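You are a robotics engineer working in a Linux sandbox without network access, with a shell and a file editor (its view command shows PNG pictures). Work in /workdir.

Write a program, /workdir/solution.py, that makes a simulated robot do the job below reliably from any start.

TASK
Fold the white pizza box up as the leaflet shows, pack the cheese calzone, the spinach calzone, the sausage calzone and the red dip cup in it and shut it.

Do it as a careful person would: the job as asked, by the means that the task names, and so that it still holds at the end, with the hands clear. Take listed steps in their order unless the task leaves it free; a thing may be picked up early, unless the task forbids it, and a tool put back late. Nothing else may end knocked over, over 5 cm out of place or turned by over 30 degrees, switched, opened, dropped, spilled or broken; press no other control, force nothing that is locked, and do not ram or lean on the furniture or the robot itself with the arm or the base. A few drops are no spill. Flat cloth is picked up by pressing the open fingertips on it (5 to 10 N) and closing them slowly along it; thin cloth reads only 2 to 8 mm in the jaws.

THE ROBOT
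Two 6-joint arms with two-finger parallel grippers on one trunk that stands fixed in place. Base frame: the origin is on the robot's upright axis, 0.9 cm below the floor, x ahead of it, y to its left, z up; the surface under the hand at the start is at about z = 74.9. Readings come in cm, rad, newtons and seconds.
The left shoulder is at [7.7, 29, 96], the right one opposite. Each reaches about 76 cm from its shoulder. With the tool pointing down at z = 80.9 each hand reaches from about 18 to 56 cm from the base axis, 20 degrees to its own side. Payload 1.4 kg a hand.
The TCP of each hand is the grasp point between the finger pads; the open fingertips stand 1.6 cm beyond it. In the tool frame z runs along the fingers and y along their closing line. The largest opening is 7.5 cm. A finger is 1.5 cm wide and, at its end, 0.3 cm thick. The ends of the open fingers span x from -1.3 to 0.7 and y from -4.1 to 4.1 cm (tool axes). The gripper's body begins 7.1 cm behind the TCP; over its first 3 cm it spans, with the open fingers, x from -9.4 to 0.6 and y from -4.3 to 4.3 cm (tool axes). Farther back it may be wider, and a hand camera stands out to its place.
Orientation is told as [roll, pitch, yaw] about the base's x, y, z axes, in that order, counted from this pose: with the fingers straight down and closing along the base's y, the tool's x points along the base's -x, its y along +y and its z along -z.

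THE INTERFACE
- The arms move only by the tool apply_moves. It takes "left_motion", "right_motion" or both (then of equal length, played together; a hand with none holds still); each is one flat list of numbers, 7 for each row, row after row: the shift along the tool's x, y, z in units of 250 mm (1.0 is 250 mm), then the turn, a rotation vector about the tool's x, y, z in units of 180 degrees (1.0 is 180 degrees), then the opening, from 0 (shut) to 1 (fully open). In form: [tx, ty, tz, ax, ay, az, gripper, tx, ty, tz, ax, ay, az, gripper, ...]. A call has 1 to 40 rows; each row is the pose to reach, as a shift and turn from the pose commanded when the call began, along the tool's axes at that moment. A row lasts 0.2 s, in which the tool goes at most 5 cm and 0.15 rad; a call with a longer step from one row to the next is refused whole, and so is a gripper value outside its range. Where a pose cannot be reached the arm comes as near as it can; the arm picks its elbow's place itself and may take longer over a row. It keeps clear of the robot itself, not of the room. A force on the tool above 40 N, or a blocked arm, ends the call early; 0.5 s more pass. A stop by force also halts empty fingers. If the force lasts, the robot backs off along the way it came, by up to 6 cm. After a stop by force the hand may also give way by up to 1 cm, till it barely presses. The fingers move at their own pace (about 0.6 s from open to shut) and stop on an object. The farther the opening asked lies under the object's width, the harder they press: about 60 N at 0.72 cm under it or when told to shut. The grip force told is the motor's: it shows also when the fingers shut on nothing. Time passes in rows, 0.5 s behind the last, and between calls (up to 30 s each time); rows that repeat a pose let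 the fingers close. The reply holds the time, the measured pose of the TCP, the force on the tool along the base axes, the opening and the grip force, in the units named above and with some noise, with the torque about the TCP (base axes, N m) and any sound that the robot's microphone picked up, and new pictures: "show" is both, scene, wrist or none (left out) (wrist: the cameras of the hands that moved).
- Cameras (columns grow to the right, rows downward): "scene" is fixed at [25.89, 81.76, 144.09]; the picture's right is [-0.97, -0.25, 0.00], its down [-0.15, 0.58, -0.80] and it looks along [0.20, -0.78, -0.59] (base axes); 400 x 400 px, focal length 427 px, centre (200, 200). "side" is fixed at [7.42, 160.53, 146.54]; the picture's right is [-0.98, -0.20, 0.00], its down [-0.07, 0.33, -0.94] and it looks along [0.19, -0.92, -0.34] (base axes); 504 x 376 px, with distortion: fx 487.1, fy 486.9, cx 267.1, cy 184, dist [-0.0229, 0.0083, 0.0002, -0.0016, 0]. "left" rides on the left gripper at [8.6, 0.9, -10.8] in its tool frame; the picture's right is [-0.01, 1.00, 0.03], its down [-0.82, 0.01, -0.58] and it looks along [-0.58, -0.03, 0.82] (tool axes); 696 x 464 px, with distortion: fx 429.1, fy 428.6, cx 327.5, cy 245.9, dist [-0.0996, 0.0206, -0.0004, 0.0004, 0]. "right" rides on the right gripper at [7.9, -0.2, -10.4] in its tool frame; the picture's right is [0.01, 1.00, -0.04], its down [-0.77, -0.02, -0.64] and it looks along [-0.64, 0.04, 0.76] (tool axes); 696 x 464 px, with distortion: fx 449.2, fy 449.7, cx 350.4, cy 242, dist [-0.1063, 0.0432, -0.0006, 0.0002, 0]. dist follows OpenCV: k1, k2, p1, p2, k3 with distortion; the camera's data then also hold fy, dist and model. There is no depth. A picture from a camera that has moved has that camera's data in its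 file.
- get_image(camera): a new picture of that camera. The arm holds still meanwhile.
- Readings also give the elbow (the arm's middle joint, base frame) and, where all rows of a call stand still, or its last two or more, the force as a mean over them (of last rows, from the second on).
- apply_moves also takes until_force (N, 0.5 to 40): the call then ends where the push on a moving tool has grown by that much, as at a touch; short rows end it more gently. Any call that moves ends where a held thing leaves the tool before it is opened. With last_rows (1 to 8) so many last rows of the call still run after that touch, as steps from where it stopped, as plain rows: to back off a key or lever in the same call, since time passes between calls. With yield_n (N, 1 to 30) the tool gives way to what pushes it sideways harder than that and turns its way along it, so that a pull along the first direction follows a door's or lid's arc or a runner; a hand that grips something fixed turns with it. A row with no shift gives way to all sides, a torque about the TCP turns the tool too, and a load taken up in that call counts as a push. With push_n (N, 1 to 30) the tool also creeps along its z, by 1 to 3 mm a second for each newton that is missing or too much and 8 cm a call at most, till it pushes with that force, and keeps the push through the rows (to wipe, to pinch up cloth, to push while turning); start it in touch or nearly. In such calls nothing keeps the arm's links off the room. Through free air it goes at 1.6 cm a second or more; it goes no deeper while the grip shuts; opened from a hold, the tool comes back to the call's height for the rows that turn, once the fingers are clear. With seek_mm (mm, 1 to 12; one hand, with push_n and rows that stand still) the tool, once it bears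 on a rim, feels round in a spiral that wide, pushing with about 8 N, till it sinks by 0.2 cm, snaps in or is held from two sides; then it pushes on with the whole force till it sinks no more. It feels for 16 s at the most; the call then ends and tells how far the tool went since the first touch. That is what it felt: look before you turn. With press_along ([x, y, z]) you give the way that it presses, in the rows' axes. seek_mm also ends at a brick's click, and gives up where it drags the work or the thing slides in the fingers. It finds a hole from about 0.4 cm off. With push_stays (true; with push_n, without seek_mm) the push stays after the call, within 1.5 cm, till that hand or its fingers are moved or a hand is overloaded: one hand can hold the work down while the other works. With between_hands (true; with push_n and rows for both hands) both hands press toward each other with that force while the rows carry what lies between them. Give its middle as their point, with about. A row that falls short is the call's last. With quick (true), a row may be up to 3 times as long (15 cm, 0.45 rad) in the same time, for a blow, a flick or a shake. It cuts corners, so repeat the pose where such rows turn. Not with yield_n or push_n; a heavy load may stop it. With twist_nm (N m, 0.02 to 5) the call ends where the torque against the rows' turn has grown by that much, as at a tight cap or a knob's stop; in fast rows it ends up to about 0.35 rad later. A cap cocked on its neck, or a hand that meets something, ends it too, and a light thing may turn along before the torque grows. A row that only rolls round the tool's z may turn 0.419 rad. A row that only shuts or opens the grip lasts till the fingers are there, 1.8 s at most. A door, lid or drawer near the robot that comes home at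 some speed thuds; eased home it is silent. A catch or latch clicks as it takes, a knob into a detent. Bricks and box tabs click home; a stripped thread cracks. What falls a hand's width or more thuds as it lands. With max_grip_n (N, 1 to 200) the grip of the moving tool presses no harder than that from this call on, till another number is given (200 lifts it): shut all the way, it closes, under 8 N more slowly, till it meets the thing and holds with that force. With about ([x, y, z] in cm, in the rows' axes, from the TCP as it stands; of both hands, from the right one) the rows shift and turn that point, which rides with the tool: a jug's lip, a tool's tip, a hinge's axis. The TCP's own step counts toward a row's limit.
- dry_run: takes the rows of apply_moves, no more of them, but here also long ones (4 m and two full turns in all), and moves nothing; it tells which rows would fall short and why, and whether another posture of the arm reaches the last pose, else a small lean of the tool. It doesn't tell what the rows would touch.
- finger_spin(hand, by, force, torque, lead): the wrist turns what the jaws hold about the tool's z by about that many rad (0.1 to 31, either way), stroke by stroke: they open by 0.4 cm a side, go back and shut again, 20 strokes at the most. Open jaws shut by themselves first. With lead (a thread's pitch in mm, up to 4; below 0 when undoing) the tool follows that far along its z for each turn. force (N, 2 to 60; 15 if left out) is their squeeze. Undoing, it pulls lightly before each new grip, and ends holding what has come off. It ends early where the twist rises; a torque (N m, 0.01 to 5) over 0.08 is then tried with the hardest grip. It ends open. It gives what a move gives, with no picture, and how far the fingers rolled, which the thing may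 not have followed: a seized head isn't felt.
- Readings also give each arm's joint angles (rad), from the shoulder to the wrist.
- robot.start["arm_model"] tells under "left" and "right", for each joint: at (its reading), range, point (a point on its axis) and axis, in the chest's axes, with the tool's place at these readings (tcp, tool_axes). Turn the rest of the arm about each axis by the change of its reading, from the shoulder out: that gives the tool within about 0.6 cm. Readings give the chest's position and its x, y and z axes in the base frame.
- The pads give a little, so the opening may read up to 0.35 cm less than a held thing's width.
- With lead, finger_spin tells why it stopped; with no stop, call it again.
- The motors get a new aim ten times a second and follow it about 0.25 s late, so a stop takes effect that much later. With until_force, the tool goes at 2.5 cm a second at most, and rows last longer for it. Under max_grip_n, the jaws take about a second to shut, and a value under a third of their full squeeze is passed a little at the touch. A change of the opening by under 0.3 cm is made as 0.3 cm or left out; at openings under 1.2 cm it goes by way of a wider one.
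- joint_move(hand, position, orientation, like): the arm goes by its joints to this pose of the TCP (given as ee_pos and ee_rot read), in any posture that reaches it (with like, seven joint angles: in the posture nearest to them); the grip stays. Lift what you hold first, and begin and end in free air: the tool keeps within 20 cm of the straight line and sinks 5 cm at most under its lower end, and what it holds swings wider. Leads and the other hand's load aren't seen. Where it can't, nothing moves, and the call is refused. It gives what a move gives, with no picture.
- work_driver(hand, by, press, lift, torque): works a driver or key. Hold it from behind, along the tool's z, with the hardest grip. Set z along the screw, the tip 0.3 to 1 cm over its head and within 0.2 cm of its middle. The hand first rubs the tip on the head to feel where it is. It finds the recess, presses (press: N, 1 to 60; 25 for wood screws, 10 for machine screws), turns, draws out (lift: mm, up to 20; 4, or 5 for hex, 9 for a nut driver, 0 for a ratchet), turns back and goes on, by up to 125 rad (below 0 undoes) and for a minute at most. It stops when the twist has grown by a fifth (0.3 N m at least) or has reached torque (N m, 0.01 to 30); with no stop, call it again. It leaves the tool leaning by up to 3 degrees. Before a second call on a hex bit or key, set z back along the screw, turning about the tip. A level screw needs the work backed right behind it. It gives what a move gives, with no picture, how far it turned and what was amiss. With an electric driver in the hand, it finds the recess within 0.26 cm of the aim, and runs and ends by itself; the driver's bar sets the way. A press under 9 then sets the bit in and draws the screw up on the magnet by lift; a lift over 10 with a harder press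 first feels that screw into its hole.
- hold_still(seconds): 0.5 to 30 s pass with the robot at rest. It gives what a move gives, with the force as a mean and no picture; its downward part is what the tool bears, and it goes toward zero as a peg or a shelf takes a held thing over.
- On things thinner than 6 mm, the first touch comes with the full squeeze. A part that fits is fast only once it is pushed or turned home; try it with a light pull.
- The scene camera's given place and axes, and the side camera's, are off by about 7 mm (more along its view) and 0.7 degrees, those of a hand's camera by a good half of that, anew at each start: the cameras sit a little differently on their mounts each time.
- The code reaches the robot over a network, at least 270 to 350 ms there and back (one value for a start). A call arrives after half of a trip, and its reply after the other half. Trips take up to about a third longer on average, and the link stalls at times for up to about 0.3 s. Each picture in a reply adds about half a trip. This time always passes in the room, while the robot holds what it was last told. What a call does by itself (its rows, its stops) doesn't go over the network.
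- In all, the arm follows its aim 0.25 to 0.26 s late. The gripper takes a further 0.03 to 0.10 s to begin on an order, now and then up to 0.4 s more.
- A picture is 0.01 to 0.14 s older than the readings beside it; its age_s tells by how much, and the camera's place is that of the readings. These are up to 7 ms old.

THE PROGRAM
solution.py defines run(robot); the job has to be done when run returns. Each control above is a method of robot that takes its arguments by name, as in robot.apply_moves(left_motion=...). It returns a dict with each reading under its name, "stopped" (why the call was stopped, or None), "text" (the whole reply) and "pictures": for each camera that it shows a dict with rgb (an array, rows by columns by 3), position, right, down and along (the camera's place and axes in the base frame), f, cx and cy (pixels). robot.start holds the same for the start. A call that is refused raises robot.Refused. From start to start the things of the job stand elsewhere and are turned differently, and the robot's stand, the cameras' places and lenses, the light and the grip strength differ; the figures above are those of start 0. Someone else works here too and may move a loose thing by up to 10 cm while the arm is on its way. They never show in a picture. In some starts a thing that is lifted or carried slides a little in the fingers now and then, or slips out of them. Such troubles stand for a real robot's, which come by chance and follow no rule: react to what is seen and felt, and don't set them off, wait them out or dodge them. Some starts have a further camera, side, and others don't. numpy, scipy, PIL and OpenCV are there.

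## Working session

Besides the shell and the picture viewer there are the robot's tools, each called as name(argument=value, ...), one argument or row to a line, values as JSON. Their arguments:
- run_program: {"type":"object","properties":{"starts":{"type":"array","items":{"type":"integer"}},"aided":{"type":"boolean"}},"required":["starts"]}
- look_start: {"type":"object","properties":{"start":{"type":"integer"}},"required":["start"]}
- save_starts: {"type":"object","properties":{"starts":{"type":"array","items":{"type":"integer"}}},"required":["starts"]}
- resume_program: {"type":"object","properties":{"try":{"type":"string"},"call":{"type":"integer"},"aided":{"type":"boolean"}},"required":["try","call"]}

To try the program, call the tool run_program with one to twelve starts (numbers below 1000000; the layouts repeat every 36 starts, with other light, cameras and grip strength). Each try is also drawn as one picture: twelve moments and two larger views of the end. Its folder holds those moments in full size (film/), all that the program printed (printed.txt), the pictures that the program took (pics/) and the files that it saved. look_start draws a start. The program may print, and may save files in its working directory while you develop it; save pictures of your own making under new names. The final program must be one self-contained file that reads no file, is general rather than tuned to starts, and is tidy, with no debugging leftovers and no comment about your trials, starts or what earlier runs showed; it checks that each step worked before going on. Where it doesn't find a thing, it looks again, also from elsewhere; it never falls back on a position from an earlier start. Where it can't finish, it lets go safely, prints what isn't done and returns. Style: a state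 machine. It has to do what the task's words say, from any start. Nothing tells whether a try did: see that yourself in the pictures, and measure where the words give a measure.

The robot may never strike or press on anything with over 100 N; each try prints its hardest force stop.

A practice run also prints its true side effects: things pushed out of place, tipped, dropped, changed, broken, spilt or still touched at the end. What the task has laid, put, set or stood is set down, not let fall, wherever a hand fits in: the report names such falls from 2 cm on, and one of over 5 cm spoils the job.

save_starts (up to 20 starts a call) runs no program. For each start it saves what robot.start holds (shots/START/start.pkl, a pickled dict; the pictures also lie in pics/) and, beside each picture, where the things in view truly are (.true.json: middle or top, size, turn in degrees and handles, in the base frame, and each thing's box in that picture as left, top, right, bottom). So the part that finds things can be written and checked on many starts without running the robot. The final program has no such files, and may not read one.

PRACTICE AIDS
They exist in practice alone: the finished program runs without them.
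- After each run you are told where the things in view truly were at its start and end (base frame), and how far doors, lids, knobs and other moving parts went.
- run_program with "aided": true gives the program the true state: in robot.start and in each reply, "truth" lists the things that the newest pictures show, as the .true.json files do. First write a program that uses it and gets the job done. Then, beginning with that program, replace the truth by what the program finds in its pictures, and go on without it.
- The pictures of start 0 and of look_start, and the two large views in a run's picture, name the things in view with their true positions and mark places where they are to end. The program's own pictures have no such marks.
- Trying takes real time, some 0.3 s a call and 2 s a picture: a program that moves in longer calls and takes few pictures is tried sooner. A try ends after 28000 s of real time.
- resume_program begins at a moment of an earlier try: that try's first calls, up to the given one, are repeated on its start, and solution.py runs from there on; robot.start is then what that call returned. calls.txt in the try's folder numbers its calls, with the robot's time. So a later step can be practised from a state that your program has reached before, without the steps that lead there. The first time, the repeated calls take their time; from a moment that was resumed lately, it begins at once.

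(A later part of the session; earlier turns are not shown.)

```bash
cd /workdir && cat dev/x5.py && cat dev/arm.py
```

```text
CHEAT = True
def main(J):
    cell = J.cell; J.visit(State.SURVEY)
    for name in ('side-', 'side+', 'wing-', 'wing+'):
        s = J.step = Pinch(cell, name); plan = s.plan(cell.B)
        if plan.score < 0.1 or plan.work.blockers: continue
        arm, key = plan.work.arm, plan.work.key; cell.park(arm.other); R.say(name, who(plan.work))
        def st():
            T = inv(s.H) @ arm.pose(); g = np.sign(T[0, 1]); F = s.H[:3, :3].T @ arm.force
            return f"{arm.width:.2f} g{arm.squeeze:2.0f} r{np.arcsin(g * T[2, 1]) / DEG:4.1f} F{F[0]:2.0f},{F[2]:2.0f} a{R.tru[name]:2.0f} |"
        for P, G, L in ((25, 18, 8), (25, 22, 10), (25, 15, 8), (28, 20, 8)):
            try:
                s.approach(arm, plan.work.poses[0], 7.5); out = s.H[:3, 0]
                T, spot = s.pose(key, 7.5, -s.inside, -s.LEAN); T = cell.B @ T
                if R.tru[name] > 1.5: break
                arm.line(above(T, 2)); arm.settle(0.2)
                arm.line([above(T, 1), T, above(T, -0.25)], step=0.8)
                arm.bear(-6 * Z, spot * (1, -0.1, 1), 2); opening = s.depth + 0.85
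                inward = max(0, 1.15 - (7.5 - opening) / 2)
                arm.send([shift(*-out * inward * t) @ arm.cmd for t in np.linspace(0, 1, 6)], np.linspace(7.5, opening, 7)[1:], loose=True); notes = [st()[:14]]
                arm.bear(-P * Z - 0.5 * L * out, spot * (1, 0.3, 1)); notes.append(st())
                spot, start = s.pose(key, arm.width, 0, 0)[1], arm.pose()
                at = lambda roll: hinge(apply(start, spot), -s.H[:3, 1], roll * DEG) @ start
                arm.jaws(0, 2, loose=True, max_grip_n=12); notes.append(st()[:8])
                rolls = np.r_[0, np.linspace(0, 36, 10)]
                arm.through([at(r) for r in rolls], -P * Z - L * out, [spot] * len(rolls), show='wrist', max_grip_n=G); notes.append(st())
                R.say(f'  {G}', *notes)
                arm.jaws(min(arm.width + 0.35, 7.5), loose=True, max_grip_n=200)
                arm.accept()
                arm.line([arm.pose()] * 2 + [above(arm.pose(), 1.2)], loose=True)
                arm.line([above(arm.pose(), 3), cell.B @ plan.work.poses[0]], width=7.5, loose=True)
                cell.box.loosen(0.6, 1.5); cell.ang[name] = max(0, R.tru[name] - 20)
            except Fault as e: R.say('FAULT', G, str(e)[:90]); release_both(cell)
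class Fault(Exception):
    """A step did not go as planned."""


class Arm:
    """Moves one arm. Poses are true ones; the motors' friction and the reading's error are allowed for."""

    DEAD = np.array([0.0055, 0.0055, 0.0035, 0.018, 0.017, 0.013])
    SAG = np.array([0, 0.004, 0.0025, 0.001, 0, 0])
    STIFF = np.array([80.0, 80, 80, 15, 10, 10])

    def __init__(self, cell, name):
        self.cell, self.name = cell, name
        self.chain = Chain(name, cell.robot.start["arm_model"][name])
        self.err = Errors(self.chain)
        self.offset = np.eye(4)
        self.trim = np.zeros((2, 6))
        self.burden = np.zeros((0, 4))
        self.update(cell.robot.start)
        self.grip = self.width / 7.5
        self.restart()

    def restart(self):
        self.cmd, self.goal = self.read.copy(), self.q.copy()
        self.way, self.load = np.zeros(6), np.zeros(6)

    def resync(self):
        """In free air, commands the present pose outright, as it is not sure where a failed move left the command."""
        T = self.read
        self.cell.call("joint_move", hand=self.name, position=T[:3, 3].tolist(), orientation=rpy_of(T).tolist(),
                       like=self.chain.reading(self.q).tolist())
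        self.restart()
        self.cmd = T

    def resume(self):
        """A stop cancels the commands of both arms; one that was pressing takes its push up again."""
        before, self.cmd = self.cmd, self.read.copy()
        if self.load.any():
            self.send([between(self.cmd, before, 0.5), before])

    def accept(self):
        """Takes the place where the arm has got to as its goal."""
        self.goal = self.q.copy()

    def update(self, reply):
        if self.name + "_ee_pos" in reply:
            self.read = pose_of(reply[self.name + "_ee_pos"], reply[self.name + "_ee_rot"])
            self.q = self.chain.ik(self.read)[0]
            self.width = reply[self.name + "_grip_width"]
            self.squeeze = reply[self.name + "_gripper_force"]
            self.force = np.array(reply[self.name + "_contact_force"])

    @property
    def other(self):
        return self.cell.arms["left" if self.name == "right" else "right"]

    def pose(self):
        return self.err.true(self.read) @ self.offset

    def reading(self, T):
        """What is read when the tool truly stands at T."""
        return self.err.read(T @ inv(self.offset))

    def solve(self, readings):
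        """Joint angles for poses as they are read."""
        Q, room = self.chain.ik(readings)
        if room.min() < min(self.chain.ik(self.read)[1], 0) - 0.06:
            raise Fault(f"{self.name} arm: the pose is out of its range")
        return np.clip(Q, self.chain.low + 0.02, self.chain.high - 0.02)

    def spheres(self):
        return arm_spheres(self.chain, self.chain.ik(self.pose())[0], self.width)

    def aims(self, Q, push=(0, 0, 0), spot=TIP):
        """Poses to command for these joint angles, so that the tool's spot pushes with that force."""
        out, before = [], self.load
        for k, q in enumerate(Q):
            way = np.clip(self.way + (q - self.goal) / 0.003, -1, 1)
            full = np.r_[push, cross(self.chain.fk(q)[:3, :3] @ spot, push)]
            load = before + (full - before) * min(1, (k + 1) / min(len(Q), 3))
            # The motors take up their friction over several rows, or the force read jumps.
            n = int(np.abs(way - self.way)[:3].max() / (0.6 if np.linalg.norm(push) > 10 else 1.1)) + 1
            for t in np.arange(1, n + 1) / n:
                p, w, f = (a + t * (b - a) for a, b in ((self.goal, q), (self.way, way), (self.load, load)))
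                J = self.chain.jacobian(p)
                friction = w * (self.DEAD + 0.00055 * np.abs(J[2])) + ((1 - w) * self.trim[0] + (1 + w) * self.trim[1]) / 2
                out.append(self.chain.fk(p + friction - self.SAG + J.T @ f / 100 / self.STIFF))
            self.goal, self.way, self.load = q, way, load
        return out

    def join(self, aims):
        """Fills in aims where a step would be too long for one row."""
        out = []
        for A, B in zip([self.cmd] + aims, aims):
            d, a = apart(A, B)
            n = int(max(d / 4.8, a / 0.145)) + 1
            out += [between(A, B, (i + 1) / n) for i in range(n)]
        return out

    def send(self, aims, width=None, hold=1, loose=False, **options):
        """Plays the aims. The opening goes to width (cm), or through a list of widths."""
        aims = self.join(aims + [aims[-1] if aims else self.cmd] * hold)
        grips = np.atleast_1d(self.grip if width is None else np.divide(width, 7.5))
        grips = np.interp(np.arange(len(aims)), np.linspace(0, max(len(aims) - hold - 1, 1), len(grips)), grips)
        show = options.pop("show", "none")
        for k in range(0, len(aims), 40):
            rows = []
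            for T, self.grip in zip(aims[k:k + 40], grips[k:]):
                D = inv(self.cmd) @ T
                rows += [*(D[:3, 3] / 25), *(rotvec(D[:3, :3]) / np.pi), self.grip]
            reply = self.cell.call("apply_moves", **{self.name + "_motion": [float(v) for v in rows]},
                                   show=show if k + 40 >= len(aims) else "none", **options)
            passed, self.cmd = [self.cmd] + aims[k:], T
            if reply["stopped"]:
                self.other.resume()
                if loose and "held thing left" in reply["stopped"]:
                    self.cmd = self.read.copy()
                    done = min(k + int(re.search(r"row (\d+)", reply["stopped"])[1]), len(aims) - 1)
                    return self.send(aims[done:], grips[done:] * 7.5, 0, loose, show=show, **options)
                self.restart()
                raise Fault(f"{self.name} arm: {reply['stopped']}")
            short = re.search(r"out of reach.*row (\d+): (.*?); short by ([\d.]+)", reply["text"])
            if short:
                A, B = passed[int(short[1]) - 1:][:2]
                self.cmd = between(B, A, min(1, float(short[3]) / (apart(A, B)[0] + 1e-6)))
                self.accept()
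                raise Fault(f"{self.name} arm: {short[2]}")
        return reply

    def line(self, poses, step=1.5, turn=0.1, push=(0, 0, 0), spot=TIP, **options):
        """Straight lines through the poses."""
        path, A = [], self.chain.fk(self.goal)
        for T in np.reshape(poses, (-1, 4, 4)):
            B = self.reading(T)
            d, a = apart(A, B)
            n = int(max(d / step, a / turn) - 1e-6) + 1
            path += [between(A, B, (i + 1) / n) for i in range(n)]
            A = B
        return self.send(self.aims(self.solve(np.array(path)), push, spot), **options)

    def through(self, poses, push, spots, widths=None, **options):
        """Goes on from where it has got to through close poses, each with its own spot and opening."""
        self.accept()
        aims, openings = [], [self.grip * 7.5]
        for k, (T, spot) in enumerate(zip(poses, spots)):
            more = self.aims([self.solve(self.reading(T))], push, spot)
            aims += more
            openings += openings[-1:] * (len(more) - 1) + [widths[k] if widths else openings[-1]]
        return self.send(aims, openings[1:], loose=True, **options)

    def nudge(self, way, step=1.5, **options):
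        """A straight move from where the hand has got to."""
        self.accept()
        return self.line(shift(*way) @ self.pose(), step, **options)

    def bear(self, push, spot=TIP, rows=3, **options):
        """Pushes, where the hand has got to, with this force."""
        self.accept()
        return self.send(self.aims([self.goal] * rows, push, spot), loose=True, **options)

    def rise(self, height, aside=(0, 0, 0), **options):
        """Ends any push and lifts the hand, toward the shoulder as far as its reach demands."""
        self.accept()
        T = self.pose()
        home = unit((self.chain.base - T[:3, 3]) * (1, 1, 0))
        ends = [shift(*(height * Z + aside + back * home)) @ T for back in (0, 1, 2, -1, 4, -3)]
        end = max(ends, key=lambda E: min(self.chain.ik(self.reading(E))[1], 0))
        return self.line([T] * (1 + self.load.any()) + [end], loose=True, **options)

    def jaws(self, width, rows=3, **options):
        return self.send([], width, rows, **options)

    def adapt(self, rate):
        """Learns each joint's friction, in the way that it last went, from how far it stayed short."""
        short = np.clip(self.goal - self.q, -0.02, 0.02) * (np.abs(self.way) > 0.9)
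        self.trim[(self.way > 0).astype(int), range(6)] += rate * short

    def settle(self, within=0.15, tries=3):
        """In free air, takes out what the arm has stayed short of its goal."""
        for _ in range(tries):
            d, a = apart(self.read, self.chain.fk(self.goal))
            if d < within and a < 0.025:
                break
            self.adapt(0.7)
            short = self.goal - self.q
            self.way = np.where(np.abs(short) > 0.003, np.sign(short), self.way)
            self.send(self.aims([self.goal]))

    def go(self, T, width=None, **options):
        """Goes to a pose through free air."""
        end = self.solve(self.reading(T))
        gap = self.cell.gauge(self, max(self.width, width or 0))
        self.trim *= 0.5
        Q = [q for a, b in self.route(self.goal, end, gap) for q in self.steps(a, b, 3.4, 0.115)]
        return self.send(self.aims(Q), width, **options)

    def steps(self, a, b, step, turn):
        T = self.chain.fk(np.linspace(a, b, 5))
        d, w = np.max([apart(A, B) for A, B in zip(T, T[1:])], 0) * 4
        return np.linspace(a, b, int(max(d / step, w / turn)) + 2)[1:]

    def route(self, start, end, gap):
        """Legs in joint space that keep clear of everything; the ends may lie closer than the rest."""
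        ends = [(self.chain.fk(q), min(gap(q) - 0.3, 2.5)) for q in (start, end)]

        def clear(a, b):
            Q = self.steps(a, b, 1.5, 0.08)
            P = self.chain.fk(Q)[:, :3, 3]
            need = np.min([g + 0.2 * np.linalg.norm(P - T[:3, 3], axis=1) for T, g in ends], 0)
            return (gap(Q) > np.minimum(need, 2.5)).all()

        def raised(q, T):
            ways = [T @ shift(0, 0, -back) for back in (0, 4)]
            Q, room = self.chain.ik(np.array([shift(0, 0, up) @ A for up in (5, 10) for A in ways]))
            return [p for p in Q[room > 0.05] if clear(q, p)]

        if clear(start, end):
            return [(start, end)]
        trees = [[[q]] + [[q, p] for p in raised(q, T)] for q, (T, _) in zip((start, end), ends)]
        for a in trees[0]:
            for b in trees[1]:
                if clear(a[-1], b[-1]):
                    return list(zip(a + b[::-1], (a + b[::-1])[1:]))
        rng = np.random.default_rng(0)
        for k in range(1500):
            target = np.clip(start + (end - start) * rng.random() + rng.normal(0, 0.6, 6),
                             self.chain.low + 0.1, self.chain.high - 0.1)
            joined = []
            for tree in trees[::1 if k % 2 else -1]:
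                near = min(tree, key=lambda p: np.linalg.norm(p[-1] - target))
                if not joined:
                    target = near[-1] + (target - near[-1]) * min(1, 0.7 / np.linalg.norm(target - near[-1]))
                if self.chain.ik(self.chain.fk(target))[1] < 0.05 or not clear(near[-1], target):
                    break
                tree.append(near + [target])
                joined.append(tree)
            if len(joined) == 2:
                nodes, legs = trees[0][-1] + trees[1][-1][-2::-1], []
                while len(nodes) > 1:
                    far = next(j for j in range(len(nodes) - 1, 0, -1) if j == 1 or clear(nodes[0], nodes[j]))
                    legs.append((nodes[0], nodes[far]))
                    nodes = nodes[far:]
                return legs
        raise Fault(f"{self.name} arm: no free way")
```

```bash
cd /workdir && cat dev/cell.py dev/see.py
```

```text
class Cell:
    """The robot and what it knows of the things before it."""

    def __init__(self, robot):
        self.robot = robot
        self.arms = {name: Arm(self, name) for name in SIDE}
        self.box = Belief({"scene": Errors(), **{name: arm.err for name, arm in self.arms.items()}})
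        self.food, self.edges, self.upright, self.clicks = [], [], {}, 0
        self.tried = collections.defaultdict(list)
        # Until the leaflet has been seen, the hands keep out of all the room where it may stand.
        self.leaflet = (np.eye(4), (50, -50, 0), (100, 50, 101))
        self.take(robot.start)
        self.mounts = {shot.camera: shot.mount for shot in self.fresh}

    @property
    def B(self):
        return self.box.B

    @property
    def ang(self):
        return self.box.angles

    @property
    def table(self):
        return self.B[2, 3] - CARD / 2

    def call(self, control, **arguments):
        return self.take(getattr(self.robot, control)(**arguments))

    def take(self, reply):
        for arm in self.arms.values():
            arm.update(reply)
        self.clicks += str(reply.get("heard")).count("click")
        self.fresh = [self.shot(p, c) for c, p in (reply.get("pictures") or {}).items() if c in self.box.errors]
        return reply

    def shot(self, picture, camera):
        shot = Shot(picture, camera, self.arms[camera].read if camera in SIDE else None)
        self.box.place(shot)
        for name, arm in self.arms.items():
            shot.hide(arm.spheres(), 0.4 if name == camera else 1.0)
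        shot.hide_block(*TRUNK[0])
        return shot

    def snap(self, camera):
        self.call("get_image", camera=camera)
        return self.fresh[0]

    def study(self, shots=None):
        """Learns from the pictures that agree with the box as it is known; tells whether none disagreed."""
        return min(self.box.study(shot)[1] for shot in shots or self.fresh) >= 0

    def weigh(self, shots, T=None, guess=None):
        """The evidence of these pictures, and the sum of their verdicts, for the box lying about at T or for a guess."""
        trial = copy.deepcopy(self.box)
        trial.assume(guess or {})
        if T is not None:
            trial.B = T
            trial.loosen(2, 3)
        return np.sum([trial.study(copy.copy(shot)) for shot in shots], 0)

    def find_box(self, shots, span, turn):
        """Searches one picture after the other for the box, till most of them agree on a place."""
        trials = [(*self.weigh(shots, self.B), self.B, shots)]
        for k, shot in enumerate(shots):
            if k and max(trials, key=lambda t: t[0])[1] > 0.6 * len(shots):
                break
            self.box.place(shot)
            order = shots[k:] + shots[:k]
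            trials += [(*self.weigh(order, T), T, order) for T in search_box(shot, self.B, self.ang, span, turn)]
        evidence, _, T, order = max(trials, key=lambda t: t[0])
        if evidence < 50:
            raise Fault("the box is not in sight")
        self.box.B = T
        self.box.loosen(2, 3)
        self.study(order)

    def confirm_box(self):
        """Makes sure by the fresh pictures that the box still lies where the work was planned."""
        before, shots = self.B, self.fresh
        if not self.study():
            shots = [self.snap("scene")] + [s for s in shots if s.camera in SIDE]
            others = [T for T in search_box(shots[0], before, self.ang, 12.5, 30) if apart(T, before)[0] > 2]
            if any(self.weigh(shots, T)[0] > self.weigh(shots, before)[0] for T in others):
                raise Fault("the box has moved")
            self.box.loosen(1.5, 3)
            self.study(shots)
        if apart(before, self.B)[0] > 3.5:
            raise Fault("the box has moved")

    def inspect(self, shots, names):
        """Measures these creases anew, and any other whose panel does not show where it should."""
        box = self.box
        box.assume()
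        for name in NAMES[1:]:
            if name in names or sum(fit["support"][name] for fit in map(box.fit, shots) if fit) < -4:
                options = guesses("front" if box.latched and name in LATCHED else name)
                box.assume(max([{}] + options, key=lambda guess: self.weigh(shots, guess=guess)[0] + 3 * (not guess)))
        if max((box.study(shot)[1] for shot in shots), default=0) < 1:
            raise Fault("the box does not look as it should")

    def map(self, shot):
        raised = [b for b in box_blocks(self.B, self.ang).values() if b[0][2, 2] < 0.95]
        self.box.place(shot)
        return Map(shot, self.table, raised + [self.leaflet])

    def watch(self, shots=None):
        """Keeps track of the food by these pictures."""
        for view in map(self.map, shots or self.fresh):
            self.food = [f for f in self.food if not view.lacks(f)]
            for new in view.food():
                old = min((f for f in self.food if f.kind == new.kind), key=new.off, default=None)
                if not old or old.off(new) > 2.5 + max(old.doubt, new.doubt):
                    self.food += [new] * bool(self.inland(np.r_[new.place, 0]) > 0)
                    continue
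                old.score += new.score
                if new.doubt < old.doubt or old.off(new) > 1 + 2.5 * new.doubt:
                    old.place, old.yaw, old.doubt = new.place, new.yaw, new.doubt
        self.food.sort(key=lambda f: -f.score)
        self.food = [f for kind, n in WANTED.items() for f in [g for g in self.food if g.kind == kind][:n]]

    def food_missing(self):
        return len(self.food) < sum(WANTED.values())

    def inland(self, P):
        """How far points lie inside the table's edges."""
        return np.min([apply(inv(T), P)[..., 0] for T in self.edges], 0)

    def fixed(self):
        return TRUNK + [self.leaflet]

    def gauge(self, arm, width):
        """A function that tells how far the arm, at given joint angles, stays from everything."""
        food = [(f.pose(self.table), (-4, -2.5, 0), (4, 2.5, 2.5)) for f in self.food]
        blocks = Blocks(self.fixed() + food + list(box_blocks(self.B, self.ang).values()))
        other = arm.other.spheres()[SPARSE]

        def gap(q):
            S = arm_spheres(arm.chain, q, width)
            own = np.linalg.norm(S[..., -17:-16, :3] - S[..., -15:-3, :3], axis=-1) - S[..., -15:-3, 3] - 2
            laden = np.concatenate([S, moved(arm.chain.fk(q), arm.burden)], -2)
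            return np.min([blocks.gap(laden), lowest(laden) - self.table,
                           gap_between(S[..., SPARSE, :], other) - 2, own.min(-1)], 0)

        return gap

    def park(self, *arms):
        for arm in arms:
            s = SIDE[arm.name]
            T = pose_of([27, 44 * s, 97], [0, -0.15, 0.5 * s])
            if apart(arm.pose(), T)[0] > 3:
                arm.go(T, 7.5)
NAMES = list(PANELS)


def _pieces():
    """Short pieces of the blank's edges: panel number, sample points and outward normal."""
    out = []
    for k, outline in [(k, PANELS[n][3]) for k, n in enumerate(NAMES)] + [(0, slot[::-1]) for slot in SLOTS]:
        for a, b in zip(outline, np.roll(outline, -1, 0)):
            length = np.linalg.norm(b - a)
            if length > 1.2:
                t = np.r_[b - a, 0] / length
                along = np.linspace(0.3, length - 0.3, 7 * int(length / 3.8 + 1)).reshape(-1, 7, 1)
                out += [(k, np.r_[a, 0] + t * s, cross(t, Z)) for s in along]
    return [np.array(v) for v in zip(*out)]


def _is_cut(k, point):
    """Whether this point of a panel's outline lies on a cut edge rather than on a crease."""
    creases = [n for n, p in PANELS.items() if p[0] and NAMES[k] in (n, p[0])]
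    return all(abs(apply(inv(crease(n)), point)[0]) > 0.01 for n in creases)


OWNER, EDGE, OUTWARD = _pieces()
CUT = np.array([_is_cut(k, piece[3]) for k, piece in zip(OWNER, EDGE)])


def panel_poses(angles):
    return np.array(list(unfold(angles).values()))


def first_hit(U, eye, rays):
    """Number of the panel that each ray meets first (or -1), and after how many of its lengths."""
    best, which = np.full(len(rays), np.inf), np.full(len(rays), -1)
    for k, T in enumerate(U):
        e, d = apply(inv(T), eye), rays @ T[:3, :3]
        t = (np.sign(e[2]) * CARD / 2 - e[2]) / (d[:, 2] + 1e-12)
        near = np.nonzero((t > 0) & (t < best))[0]
        near = near[within(PANELS[NAMES[k]][3], e + t[near, None] * d[near])]
        best[near], which[near] = t[near], k
    return which, best


class Outline:
    """The edges of the box that a camera should see from the pose C (box frame)."""

    def __init__(self, shot, C, angles):
        U, eye = panel_poses(angles), C[:3, 3]
        facing = np.sign(np.einsum("ki,ki->k", eye - U[:, :3, 3], U[:, :3, 2]))
        faces = U[:, :3, 2] * facing[:, None]
        local = EDGE + (facing[OWNER] * CARD / 2)[:, None, None] * Z
        R = U[OWNER, :3, :3]
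        P = np.einsum("kij,knj->kni", R, local) + U[OWNER, None, :3, 3]
        uv = shot.project(P, C)
        run = uv[:, -1] - uv[:, 0]
        length = np.linalg.norm(run, axis=1) + 1e-9
        normal = run[:, ::-1] * (1, -1) / length[:, None]
        outward, sight = np.einsum("kij,kj->ki", R, OUTWARD), P[:, 3] - eye
        normal *= np.sign(((shot.project(P[:, 3] + 0.1 * outward, C) - uv[:, 3]) * normal).sum(1))[:, None]
        distance = np.linalg.norm(sight, axis=1)
        # A cut edge that faces the camera shows its flutes as a brown band, this many pixels off the face's edge.
        band = ((shot.project(P[:, 3] - faces[OWNER] * CARD / 2, C) - uv[:, 3]) * normal).sum(1)
        band *= CUT & ((outward * sight).sum(1) < 0) & (np.abs(band) > 0.7) & (P[:, 3, 2] > 1)
        probes = np.clip(uv[:, ::3] + np.multiply.outer((-2.5, 2.5), normal)[:, :, None], -50, shot.size + 50)
        (own, behind), depth = (v.reshape(2, -1, 3) for v in first_hit(U, eye, shot.rays(probes, C)))
        faced = (own == OWNER[:, None]).all(1)
        alike = ((behind >= 0) & (np.einsum("kni,ki->kn", faces[behind], faces[OWNER]) > 0.8)).any(1)
        bare = (depth > (P[:, ::3] - eye) @ C[:3, 2] - 0.5).all((0, 2))
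        keep = (((faced & ~alike) | (bare & (band != 0))) & (length > 5)
                & (shot.inside(uv, 4) & (sample(shot.hidden, uv) < 0.5)).all(1))
        self.owner, self.local, self.points, self.cut = OWNER[keep], local[keep, 3], P[keep], CUT[keep]
        self.uv, self.normal, self.band, self.faced = uv[keep], normal[keep], band[keep], faced[keep]
        self.bright = ((behind < 0).all(1) & (faces[OWNER, 2] > 0.85))[keep]
        self.noise = np.hypot(0.5, np.where(self.bright, 0.05, 0.14) * shot.K[0, 0] / distance[keep])

    def responses(self, shot, reach):
        """The step in brightness and the strength of a brown band across each piece, from -reach to reach pixels."""
        s = np.arange(-reach - 18, reach + 19)
        uv = np.linspace(self.uv[:, :-1], self.uv[:, 1:], 3, endpoint=False, axis=2).reshape(-1, 18, 1, 2)
        S = (uv + self.normal[:, None, None] * s[:, None]).reshape(-1, len(s), 2)
        light, warmth, shown = (v.reshape(-1, 6, 3, len(s)).mean(2) for v in (
            sample(shot.light, S), sample(shot.warmth, S), shot.inside(S) & (sample(shot.hidden, S) < 0.5)))

        def at(v, offset):
            return np.take_along_axis(v, np.arange(18, len(s) - 18) + np.reshape(offset, (-1, 1, 1)), 2)

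        shown = at(shown, 0) == 1
        d = np.sort((at(light, -2) + at(light, -1) - at(light, 1) - at(light, 2)) * shown / 2, 1)
        falling, rising = d[:, 1:3].mean(1), -d[:, 3:5].mean(1)
        wide = np.minimum(np.abs(self.band) + 2.5, 18).astype(int)
        brown = (at(warmth, 0) - np.maximum(at(warmth, -wide), at(warmth, wide))) * shown
        return (np.where(self.bright[:, None], falling, np.maximum(falling, rising)),
                brown.reshape(len(brown), 3, 2, -1).mean(2).min(1))

    def candidates(self, shot, reach):
        """For each piece, the offsets of the edges found near it and their odds against chance."""
        found = []
        for step, brown, bright, band, faced in zip(*self.responses(shot, reach), self.bright, self.band, self.faced):
            kinds = [(step, 0, *((0.14, 400) if bright else (0.08, 80)))] * int(faced and abs(band) < 1.5)
            kinds += [(brown, band, np.clip(0.06 * abs(band), 0.05, 0.2), 3000)] * int(band != 0)
            offsets, odds = [], []
            for d, off, full, best in kinds:
                k = 1 + np.nonzero((d[1:-1] > np.maximum(d[:-2], full / 4 if off else 0.02)) & (d[1:-1] >= d[2:]))[0]
                offsets.append(k - reach - off + 0.5 * (d[k - 1] - d[k + 1]) / (d[k - 1] - 2 * d[k] + d[k + 1]))
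                odds.append(best * np.minimum(d[k] / full, 1) ** 2)
            found.append((np.concatenate(offsets), np.concatenate(odds)))
        return found


def match(J, noise, candidates, mean, P, beam=40):
    """Picks at most one candidate for each piece so that all agree. Gives estimate, covariance, evidence, picks."""
    x, P, score, picks = mean[None], P[None], np.zeros(1), np.zeros((1, len(J)), bool)
    for k in sorted(range(len(J)), key=lambda k: (-candidates[k][1].max(initial=0), k * 0.618 % 1)):
        offset, odds = candidates[k]
        gain = P @ J[k]
        var = gain @ J[k] + noise[k] ** 2
        miss = offset - (x @ J[k])[:, None]
        gains = np.log(odds) - (miss ** 2 / var[:, None] + np.log(2 * np.pi * var)[:, None]) / 2
        table = score[:, None] + np.c_[gains, np.where((gains.max(1, initial=0) > 0) & (var < 2 * noise[k] ** 2), -99, 0)]
        h, c = np.unravel_index(np.argsort(-table, None)[:beam], table.shape)
        used = c < len(offset)
        K = gain[h] * (used / var[h])[:, None]
        x = x[h] + K * np.c_[miss, np.zeros(len(x))][h, c, None]
        P, score, picks = P[h] - K[:, :, None] * gain[h, None], table[h, c], picks[h]
        picks[:, k] = used
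    return x[0], P[0], score[0], picks[0]


def nudged(T, twist):
    return frame(rot(twist[3:6]) @ T[:3, :3], T[:3, 3] + twist[:3])


def fit_box(shot, B, carrier, angles, doubt, S):
    """Fits the box to a picture: a small move of the camera's carrier (covariance S) and changes of the angles."""
    mount, free = inv(carrier) @ shot.T, [n for n in NAMES if doubt[n] > 0]
    prior = np.diag(np.r_[np.zeros(6), [doubt[n] ** 2 for n in free]])
    prior[:6, :6] = S
    small = np.r_[[1e-2] * 3, [1e-4] * 3, [1e-2] * len(free)]

    def state(x):
        return inv(B) @ nudged(carrier, x) @ mount, {**angles, **{n: angles[n] + d for n, d in zip(free, x[6:])}}

    x, P = np.zeros(len(prior)), prior
    for _ in range(3):
        seen = Outline(shot, *state(x))
        if len(seen.uv) < 2:
            return None

        def offsets(x):
            C, a = state(x)
            T = panel_poses(a)[seen.owner]
            return (shot.project(np.einsum("kij,kj->ki", T[:, :3, :3], seen.local) + T[:, :3, 3], C) * seen.normal).sum(1)

        J = (np.array([offsets(x + d) for d in np.diag(small)]) - offsets(x)).T / small
        reach = int(np.clip(3 * np.sqrt(np.einsum("ki,ij,kj->k", J, P + 0.1 * prior, J).max()) + 5, 8, 130))
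        candidates = seen.candidates(shot, reach)
        step, P, evidence, picks = match(J, seen.noise, candidates, -x, prior)
        x = x + step
        if np.abs(J @ step).max() < 2:
            break
    due = np.where(np.abs(seen.band) > 1.5, 4.0, np.where(seen.bright | (np.abs(seen.band) > 1), 2.0, 0.7))
    each = [(np.log(odds / (2.5 * noise)) - ((offsets - at) / noise) ** 2 / 2).max(initial=-least)
            for (offsets, odds), at, noise, least in zip(candidates, J @ step, seen.noise, due)]
    support = dict(zip(NAMES, np.bincount(seen.owner, each * seen.cut, len(NAMES))))
    return dict(move=x[:6], cov=P[:6, :6], angles=state(x)[1], doubt=dict(zip(free, np.sqrt(np.diag(P)[6:]))),
                evidence=evidence - due @ ~picks, share=(due @ picks + 4) / (due.sum() + 4), support=support, seen=seen, picks=picks)


class Errors:
    """How a true pose differs from the one read: linear in weights that the filter learns."""

    WAVES = np.random.default_rng(1).normal(size=(12, 12)) * np.r_[[1 / 22] * 3, [0.6] * 9]

    def __init__(self, chain=None):
        self.chain = chain
        self.weights = np.zeros(21 + 12 * len(self.WAVES) if chain else 6)

    def basis(self, T):
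        if not self.chain:
            return np.diag([0.8] * 3 + [0.011] * 3)
        J, R, none = self.chain.jacobian(self.chain.ik(T)[0]), T[:3, :3], np.zeros((3, 3))
        phase = self.WAVES @ np.r_[T[:3, 3], R.ravel()]
        waves = np.r_[np.cos(phase), np.sin(phase)] / np.sqrt(len(phase))
        return np.hstack([np.r_[0 * J[:3], J[3:]] * 0.04, J * 0.008, np.r_[R, none] * 0.3, np.r_[np.eye(3), none] * 0.4,
                          np.r_[none, R] * 0.01, np.kron(waves, np.diag([0.25] * 3 + [0.007] * 3))])

    def true(self, T):
        return nudged(T, self.basis(T) @ self.weights)

    def read(self, T):
        return nudged(T, -self.basis(nudged(T, -self.basis(T) @ self.weights)) @ self.weights)

    def roughly_read(self, T, q):
        """As read, for many poses with their joint angles, by the largest terms alone."""
        turn = 0.04 * self.weights[:6] @ self.chain.joints(q)[1]
        out = shift(*-0.4 * self.weights[15:18]) @ T
        out[..., :3, :3] = Rot.from_rotvec(-turn.reshape(-1, 3)).as_matrix().reshape(*turn.shape, 3) @ T[..., :3, :3]
        return out


class Belief:
    """The box's place and crease angles, and the errors of the arms and the scene camera (a Kalman filter)."""

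    SLACK = np.diag([0.07] * 3 + [0.003] * 3) ** 2

    def __init__(self, errors):
        self.errors = errors
        ends = np.cumsum([4] + [len(e.weights) for e in errors.values()])
        self.part = {n: slice(a, b) for n, a, b in zip(errors, ends, ends[1:])}
        self.P = np.eye(ends[-1])
        self.B = shift(41, 7, 74.3)
        self.angles, self.doubt = dict.fromkeys(NAMES, 0.0), dict.fromkeys(NAMES, 0.0)

    @property
    def latched(self):
        return self.angles["rim"] == LATCHED["rim"]

    def assume(self, guess=()):
        """Takes the crease angles as roughly known, but for those of flat panels and of a latched front."""
        self.angles.update(guess)
        self.doubt = {n: 0.0 if a == 0 or self.latched and n in LATCHED else 4.5 for n, a in self.angles.items()}

    def loosen(self, cm, degrees):
        self.P[[0, 1, 3], [0, 1, 3]] += np.square([cm, cm, degrees * DEG])

    def link(self, camera, read):
        """How the state moves the camera's carrier against the box."""
        H = np.zeros((6, len(self.P)))
        H[:3, :3], H[:, 3] = -np.eye(3), -np.r_[cross(Z, read[:3, 3] - self.B[:3, 3]), Z]
        H[:, self.part[camera]] = self.errors[camera].basis(read)
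        return H, H @ self.P @ H.T + self.SLACK * (0.01 if camera == "scene" else 1)

    def fit(self, shot):
        S = self.link(shot.camera, shot.read)[1]
        return fit_box(shot, self.B, self.place(shot), self.angles, self.doubt, S)

    def place(self, shot):
        """Gives the picture its true pose, as far as that is known, and returns that of its carrier."""
        carrier = self.errors[shot.camera].true(shot.read)
        shot.T = carrier @ shot.mount
        return carrier

    def study(self, shot):
        """Learns from a picture if it agrees. Gives its evidence and verdict: 1 agrees, -1 doesn't, 0 shows nothing."""
        fit = self.fit(shot)
        if not fit:
            return 0.0, 0
        verdict = -1 if fit["share"] <= 0.6 else int(fit["evidence"] > 12)
        if verdict > 0:
            self.learn(shot, fit)
        return fit["evidence"], verdict

    def learn(self, shot, fit):
        H, S = self.link(shot.camera, shot.read)
        K = np.linalg.solve(S, H @ self.P).T
        self.correct(K @ fit["move"], K @ (S - fit["cov"]) @ K.T)
        self.angles.update(fit["angles"])
        self.doubt.update({n: max(d, 1.5) for n, d in fit["doubt"].items()})
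        self.place(shot)

    def correct(self, change, gain):
        self.P -= (gain + gain.T) / 2
        self.B = frame(rz(change[3]) @ self.B[:3, :3], self.B[:3, 3] + change[:3])
        for name, e in self.errors.items():
            e.weights = e.weights + change[self.part[name]]


def search_box(shot, B, angles, span, turn):
    """The box's most likely poses within span (cm) and turn (degrees) of B, by its edges in a distant picture."""
    gx, gy = (cv2.Sobel(shot.light, cv2.CV_32F, *d) / 8 * (shot.hidden < 0.5) for d in ((1, 0), (0, 1)))
    size, way = np.minimum(np.hypot(gx, gy) / 0.05, 1), np.arctan2(-gy, -gx)
    maps = [size * (np.cos(way - k * np.pi / 8) > 0.94) for k in range(16)]
    cm = shot.K[0, 0] / np.linalg.norm(shot.T[:3, 3] - B[:3, 3])
    maps = np.array([cv2.GaussianBlur(cv2.dilate(m, np.ones((int(1.2 * cm) + 1,) * 2)), (0, 0), 0.4 * cm) for m in maps])
    maps = np.concatenate([maps - maps.mean(0), 0.6 * (np.maximum(maps, np.roll(maps, 8, 0)) - 2 * maps.mean(0))])
    maps[:, [0, -1]] = maps[:, :, [0, -1]] = 0
    grid = np.arange(-span, span + 0.1, 1.25)
    moves = np.array([(x, y, 0) for x in grid for y in grid])
    bare = copy.copy(shot)
    bare.hidden, bare.inside = 0 * shot.hidden, lambda uv, margin: True
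    found = []
    for a in np.arange(-turn, turn + 0.1, 3):
        T = B @ frame(rz(a * DEG))
        seen = Outline(bare, inv(T) @ shot.T, angles)
        uv = shot.project(apply(T, seen.points[:, ::3]) + moves[:, None, None])
        run = (uv[:, :, 2] - uv[:, :, 0]) @ (1, 1j)
        normal = run * (seen.normal @ (1, 1j)) / ((seen.uv[:, -1] - seen.uv[:, 0]) @ (1, 1j))
        u, v = np.moveaxis(np.clip(np.rint(uv[:, :, 1]), 0, shot.size - 1).astype(int), -1, 0)
        score = maps[np.rint(np.angle(normal) * 8 / np.pi).astype(int) % 16 + 16 * ~seen.bright, v, u] @ seen.faced
        found.append((score.max(), shift(*moves[score.argmax()]) @ T))
    peaks = [f for k, f in enumerate(found) if f[0] == max(g[0] for g in found[max(k - 2, 0):k + 3])]
    return [T for _, T in sorted(peaks, key=lambda f: -f[0])[:4]]


def find_tip(shot, grey, place):
    """Pixel of a dark fingertip that is expected at this place of the tool frame, or None."""
    near, ahead = shot.pixels(apply(inv(shot.mount), [place, place + (0.4, 0, 0.6)]))
    d = unit(ahead - near)
    n = np.array([-d[1], d[0]])
    a, b = np.meshgrid(np.arange(-60, 40, 0.5), np.arange(-45, 45, 0.5), indexing="ij")
    g = sample(grey, near + a[..., None] * d + b[..., None] * n)
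    dark, bright = np.percentile(g[:10], 12), np.percentile(g[-60:], 30)
    if bright < dark + 50:
        return None
    mask = cv2.morphologyEx((g < (dark + bright) / 2).astype(np.uint8), cv2.MORPH_OPEN, np.ones((5, 5), np.uint8))
    labels = cv2.connectedComponents(mask)[1]
    if not labels[0].any():
        return None
    mask = labels == np.bincount(labels[0][labels[0] > 0]).argmax()
    top = np.nonzero(mask.any(1))[0].max()
    if not 8 < top < 190 or mask[top - 8].sum() > 34:
        return None
    return near + (a[top, 0] + 0.25) * d + b[top - 4][mask[top - 4]].mean() * n


def tool_offset(shots):
    """Where the open fingers stand against where the camera's data put them, from several pictures, or None."""
    shot, grey = shots[0], np.max([s.grey for s in shots], 0)
    tips = np.array([(0.7, 3.85, 1.35), (0.7, -3.85, 1.35)])
    found = [find_tip(shot, grey, p) for p in tips]
    if found[0] is None or found[1] is None:
        return None
    fit = least_squares(lambda x: (shot.pixels(apply(inv(shot.mount), tips + x)) - found).ravel(), np.zeros(3))
    return shift(*fit.x) if np.abs(fit.fun).max() < 3.5 else None
```

```bash
cd /workdir && cat dev/plan.py
```

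```text
Choice = collections.namedtuple("Choice", "score arm key poses spheres blockers")
Plan = collections.namedtuple("Plan", "score work help")
NO_PLAN = Plan(-9.0, None, None)
# Where the weight of the blank acts, in the box frame.
WEIGHT = np.array([0.0, 8.5, 0.0])
# Orientations of the hand, by (tilt, direction of the tilt, turn about the fingers).
STANCES = {(t, a, s): rot(rz(a * DEG) @ Y * t * DEG) @ rz(s * DEG) @ DOWN
           for t in (0, 15, 30, 42) for a in range(0, 360, 45 if t else 360) for s in range(0, 360, 45)}


def upright(fore, flip):
    """Tool orientation in a crease's frame: closing across the crease, leaning along it."""
    return aim((0, 0, 0), (0, np.tan(fore * DEG), -1), (0, flip, 0))[:3, :3]


def corner(R, y=0.0):
    """The lower corner of a fingertip, in the tool frame."""
    return np.array([0.6 if R[2, 0] < 0 else -0.6, y, 1.55])


def placed(R, place, y=0.0):
    return frame(R, place - R @ corner(R, y))


def leaning(fore, flip, roll, place, finger=0.0):
    """Pose, in a crease's frame, with the fingertip that stands so far outward at a place; and that fingertip."""
    U = upright(fore, flip)
    R, y = bent(roll)[:3, :3] @ U, np.sign(U[0, 1]) * finger
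    return placed(R, np.asarray(place, float), y), corner(R, y)


class Ways:
    """The ways in which a hand can do something: for each key a cost and the poses passed, at these openings."""

    def __init__(self, keys, cost, poses, widths, touching=(), margin=1.0):
        self.keys = list(keys)
        self.cost = np.array([cost(*key) for key in self.keys], float)
        self.poses = np.array([poses(*key) for key in self.keys])
        self.widths, self.touching, self.margin = np.array(widths, float), touching, margin
        self.marks = []

    def resting(self, point, cost):
        """Adds a cost that depends on how far inside the table's edges a point of each way lies."""
        self.marks.append((np.array([point(*key) for key in self.keys]), cost))
        return self

    def rank(self, cell, arm, B, tried=()):
        """The choices that this arm has with the box at B, the best first. What was tried before counts less."""
        cost = self.cost + sum(more(cell.inland(apply(B, points))) for points, more in self.marks)
        for name, key in tried:
            cost = cost + 0.25 * (name == arm.name) * np.mean(np.array(self.keys) == np.array(key), 1) ** 2
        P = B @ self.poses
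        Q = arm.chain.ik(P)[0]
        room = arm.chain.ik(arm.err.roughly_read(P, Q))[1].min(1)
        smooth = np.abs(np.diff(Q, axis=1)).max((1, 2), initial=0) < 2
        ease = np.minimum(room / 0.35, 1)
        fit = np.nonzero(smooth & (room > 0.06) & (ease - cost > -0.4))[0]
        if not len(fit):
            return []
        S = arm_spheres(arm.chain, Q[fit], self.widths)
        bulk, sparse, S = S[:, :, BULK], S[:, :, SPARSE], S.reshape(len(fit), -1, 4)
        blocks = Blocks(cell.fixed() + [b for n, b in box_blocks(B, cell.ang).items()
                                        if n not in self.touching and b[0][2, 2] < 0.999])
        free = np.minimum((blocks.gap(bulk) - self.margin) / 2, (lowest(bulk) - cell.table - 0.6) / 1.2).min(1)
        low = S[..., 2] - S[..., 3] < cell.table + 4
        hit = np.zeros((len(fit), len(cell.food)), bool)
        for k, food in enumerate(cell.food):
            hit[np.nonzero(low)[0][gap_between(S[low][:, None], food.spheres(cell.table)) < self.margin], k] = True
        score = np.minimum(ease[fit], free) - cost[fit] - 0.25 * hit.sum(1)
        return [Choice(score[k], arm, self.keys[fit[k]], self.poses[fit[k]], sparse[k],
                       list(itertools.compress(cell.food, hit[k]))) for k in np.argsort(-score) if free[k] > 0]

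    def best(self, cell, *arms):
        choices = [choice for arm in arms for choice in self.rank(cell, arm, cell.B)[:1]]
        return max(choices, key=lambda choice: choice.score, default=None)


@functools.cache
def holds(*ys):
    """The ways to hold the blank down with shut fingers."""
    return Ways([(x, y, *stance) for x in (-6, 0, 6) for y in ys for stance in STANCES],
                lambda x, y, tilt, *_: 0.004 * tilt,
                lambda x, y, *stance: [placed(STANCES[stance], np.array([x, y, z])) for z in (CARD / 2, 6)],
                0).resting(lambda x, y, *_: (x, y, 0), lambda inland: 9 * (inland < 2))


def view(cell, arm, point, distance, width=0.0, slant=np.zeros(3)):
    """A picture of a point from about this far above, slanting either way along a direction as far as the arm can."""
    mount = cell.mounts[arm.name]
    sight = unit(mount[:3, :3] @ (0, -0.22 if width else -0.28, 1))

    def cost(*stance):
        return 0.6 * min(np.linalg.norm(STANCES[stance] @ sight + unit(Z + s * slant)) for s in (1, -1))

    def poses(*stance):
        R = STANCES[stance]
        return [inv(cell.B) @ frame(R, point - R @ (mount[:3, 3] + distance * sight))]

    choice = Ways(STANCES, cost, poses, width, margin=2).best(cell, arm)
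    if not choice:
        return []
    cell.park(arm.other)
    arm.go(cell.B @ choice.poses[0], width, show="wrist")
    return cell.fresh


def press(arm, T, force):
    """Lowers the fingertips to the pose T and presses them down."""
    arm.line([above(T, 1), T, above(T, -0.4)], step=1.2)
    arm.bear(-force * Z)


class Step:
    """A piece of work on the box, by one hand (ways) and perhaps with the help of the other (helps)."""

    ways = helps = None
    STATION = (40.5, 15, 177)

    def __init__(self, cell, name):
        self.cell, self.name, self.C, self.changes = cell, name, crease(name, cell.ang), [name]
        self.tried = cell.tried[type(self).__name__, name]

    @property
    def H(self):
        """The frame of the crease, in the base frame."""
        return self.cell.B @ self.C

    def mismatch(self, key, places):
        """The cost of the helping hand being at these places while the other works in this way."""
        return 0.0

    def plan(self, B, least=-1.0):
        """The best plan with the box at B, if its score is over the least."""
        best = NO_PLAN
        for arm in self.cell.arms.values():
            works = [w for w in self.ways.rank(self.cell, arm, B, self.tried)[:60] if w.score > max(least, best.score)]
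            if works and not self.helps:
                best = Plan(works[0].score, works[0], None)
            helps = [h for h in self.helps.rank(self.cell, arm.other, B) if not h.blockers] if works and self.helps else []
            if not helps:
                continue
            scores = np.array([h.score for h in helps])
            places, spheres = np.array([h.poses[0, :3, 3] for h in helps]), np.array([h.spheres[0] for h in helps])
            for work in works:
                both = np.minimum(scores, work.score) - self.mismatch(work.key, places)
                fit = np.nonzero(both > max(least, best.score + 0.02))[0]
                if len(fit):
                    gap = gap_between(spheres[fit], work.spheres.reshape(-1, 4))
                    both = np.where(gap > 4, np.minimum(both[fit], (gap - 4) / 4), -9)
                    k = (both + 0.001 * np.minimum(gap, 20)).argmax()
                    best = max(best, Plan(both[k], work, helps[fit[k]]), key=lambda plan: plan.score)
        return best

    def perform(self, plan):
        cell, arm = self.cell, plan.work.arm
        self.tried.append((arm.name, plan.work.key))
        cell.park(arm if plan.help else arm.other)
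        if plan.help:
            self.hold(plan.help)
        self.work(arm, plan.work.key, plan)
        if plan.help:
            arm.other.rise(7)
        cell.box.loosen(0.6, 1.5)
        self.review(arm)

    def review(self, arm):
        """Finds out from two pictures how far the work has got."""
        cell = self.cell
        T, low, high = box_blocks(cell.B, cell.ang)[self.name]
        point = 0.75 * apply(T, (low + high) / 2) + 0.25 * cell.B[:3, 3]
        shots = [shot for slant in (0, 0.7) for shot in view(cell, arm, point, 36, slant=slant * self.H[:3, 0])
                 or view(cell, arm.other, point, 36, slant=slant * self.H[:3, 0])]
        cell.inspect(shots, self.changes)
        cell.watch(shots)

    def hold(self, choice):
        """The helping hand presses the blank down."""
        self.approach(choice.arm, choice.poses[1], 0)
        press(choice.arm, self.cell.B @ choice.poses[0], 20)
        self.cell.box.loosen(0.3, 0.5)

    def approach(self, arm, pose, width):
        """Goes to a pose over the box and checks there that it has not moved."""
        arm.go(self.cell.B @ pose, width, show="wrist")
        self.cell.confirm_box()


def handles(cell):
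    return [n for n in ("side+", "side-") if cell.ang[n] > 55]


class Move(Step):
    """Slides the box toward a place by one of its raised sides. The grip also stands a leaning side upright."""

    def __init__(self, cell, side, target):
        super().__init__(cell, side)
        self.way = way = inv(cell.B) @ target

        def poses(tilt, flip, u, share):
            grip = self.C @ bent(-3) @ leaning(tilt * flip, flip, 0, (0, u, 2.5))[0]
            return [above(between(np.eye(4), way, t * share), z) @ grip for t, z in ((0, 6), (0, 0), (0.5, 0), (1, 0), (1, 6))]

        self.ways = Ways(itertools.product(range(-40, 21, 10), (1, -1), (0, -3, 3), (1, 0.5)),
                         lambda tilt, flip, u, share: 0.005 * abs(tilt) + 0.02 * abs(u) + 1.2 * (1 - share),
                         poses, 4.5, PANELS)

    def work(self, arm, key, plan):
        cell, (hover, grip) = self.cell, plan.work.poses[:2]
        self.approach(arm, hover, 5)
        arm.line(cell.B @ grip, step=1)
        arm.settle(0.4)
        arm.jaws(0, 6, max_grip_n=35)
        if arm.width < 0.08:
            raise Fault("the side is not between the fingers")
        start, end = cell.B, between(cell.B, cell.B @ self.way, key[3])
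        if apart(start, end)[0] > 0.1 or apart(start, end)[1] > 0.01:
            arm.line([above(between(start, end, t), 0.7) @ grip for t in np.linspace(0, 1, 6)] + [end @ grip], 1, 0.04)
        for food in cell.food:
            if in_box(cell, food):
                food.put(end @ inv(start) @ food.pose(0))
        cell.box.B = end
        cell.box.loosen(1.5, 4)
        arm.jaws(4, max_grip_n=200)
        arm.rise(7)
        self.tried.clear()


class Drag(Step):
    """Slides the blank toward a place, without turning it, by the fingertips pressed on it."""

    def __init__(self, cell, target):
        super().__init__(cell, "back")
        self.changes = []
        way = apply(inv(cell.B) @ target, WEIGHT) - WEIGHT
        self.along = unit(way + 1e-6)
        self.way = way + 0.8 * self.along

        def cost(x, y, tilt, turn):
            arm = (x, y, 0) - WEIGHT
            return 0.06 * abs(cross(arm, self.along)[2]) - 0.01 * min(arm @ self.along, 0) + 0.004 * abs(tilt)

        def poses(x, y, tilt, turn):
            return [placed(rz(turn * DEG) @ rot(Y * tilt * DEG) @ DOWN, (x, y, z) + t * self.way)
                    for t, z in ((0, 6), (0, CARD / 2), (1, CARD / 2), (1, 6))]

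        self.ways = Ways(itertools.product((0, -5, 5), (-2, 3, 8, 13, 19), range(-30, 31, 15), range(0, 360, 45)),
                         cost, poses, 7.5)
        for t in (0, 1):
            self.ways.resting(lambda x, y, *_: (x, y, 0) + t * self.way, lambda inland: 9 * (inland < 5))

    def work(self, arm, key, plan):
        cell = self.cell
        self.approach(arm, plan.work.poses[0], 7.5)
        press(arm, cell.B @ plan.work.poses[1], 14)
        start, R = arm.pose(), cell.B[:3, :3]
        arm.nudge(R @ self.way, 0.8, push=R @ self.along * 6 - 14 * Z, loose=True)
        cell.box.B = shift(*(arm.pose() - start)[:3, 3] * (1, 1, 0) - R @ self.along * 0.8) @ cell.B
        cell.box.loosen(1.5, 5)
        arm.rise(8)


def in_box(cell, food):
    return np.abs(apply(inv(cell.B), np.r_[food.place, 0])[:2]).max() < 10


def outline_spheres(angles):
    """Small spheres along the edges of all panels, in the box frame."""
    rims = {n: np.r_[rim_points(PANELS[n][3], 2.5)[0], PANELS[n][3]] for n in PANELS}
    P = np.vstack([apply(T, np.c_[rims[n], np.zeros(len(rims[n]))]) for n, T in unfold(angles).items()])
    return np.c_[P, np.full(len(P), 0.1)]


def stations(cell, ideal, effort):
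    """Poses at which the box could be worked on, as (cost, pose, food in the way), the cheapest first."""
    s = -np.sign(cell.B[0, 0])
    x, y, yaw = ideal[0], s * ideal[1], 90 + s * (ideal[2] - 90)

    def price(B):
        return 0.012 * np.hypot(B[0, 3] - x, B[1, 3] - y) + 0.006 * abs(wrap(yaw_of(B) - yaw * DEG)) / DEG

    yield price(cell.B), cell.B, []
    outline = outline_spheres(cell.ang)
    fixed, loose = Blocks(cell.fixed()), [f for f in cell.food if not in_box(cell, f)]
    turns = {k: yaw + 8 * k for k in range(-5, 6)} if handles(cell) else {0: yaw_of(cell.B) / DEG}
    grid = [level(x + 2.5 * i, y + 3 * j, turns[k], cell.B[2, 3])
            for i, j, k in itertools.product(range(-4, 7), range(-5, 6), turns)
            if max(abs(i), abs(j), abs(k)) < 2 or (i + j + k) % 2 == 0]
    for B in sorted(grid, key=price):
        if cell.inland(apply(B, [WEIGHT, (0, 0, 0)])).min() < 6:
            continue
        swept = moved(np.array([between(cell.B, B, t) for t in np.linspace(0, 1, 9)]), outline)
        gaps = [fixed.gap(swept) - 1] + [gap_between(swept, f.spheres(cell.table)) for f in loose]
        close = [(gap[1:] < min(1.5, gap[0] - 0.2)).any() for gap in gaps]
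        if not close[0]:
            yield price(B) + effort, B, list(itertools.compress(loose, close[1:]))


def best_station(cell, step, plan, effort):
    """Where to do a step that has this plan where the box is, if moving costs that effort; and what food is in the way."""
    best, budget = (-np.inf, None, None), 60
    for cost, B, blockers in stations(cell, step.STATION, effort):
        if 0.6 - cost < best[0] or budget == 0:
            break
        cost += 0.12 * len(blockers)
        if 0.6 - cost > best[0]:
            there = plan if B is cell.B else step.plan(B, max(best[0] + cost, -1))
            budget -= best[0] > -np.inf
            if there.work and min(there.score, 0.6) - cost > best[0]:
                best = (min(there.score, 0.6) - cost, B, blockers + there.work.blockers)
    if best[1] is None:
        raise Fault(f"the {step.name} is out of reach")
    return best[1:]
```

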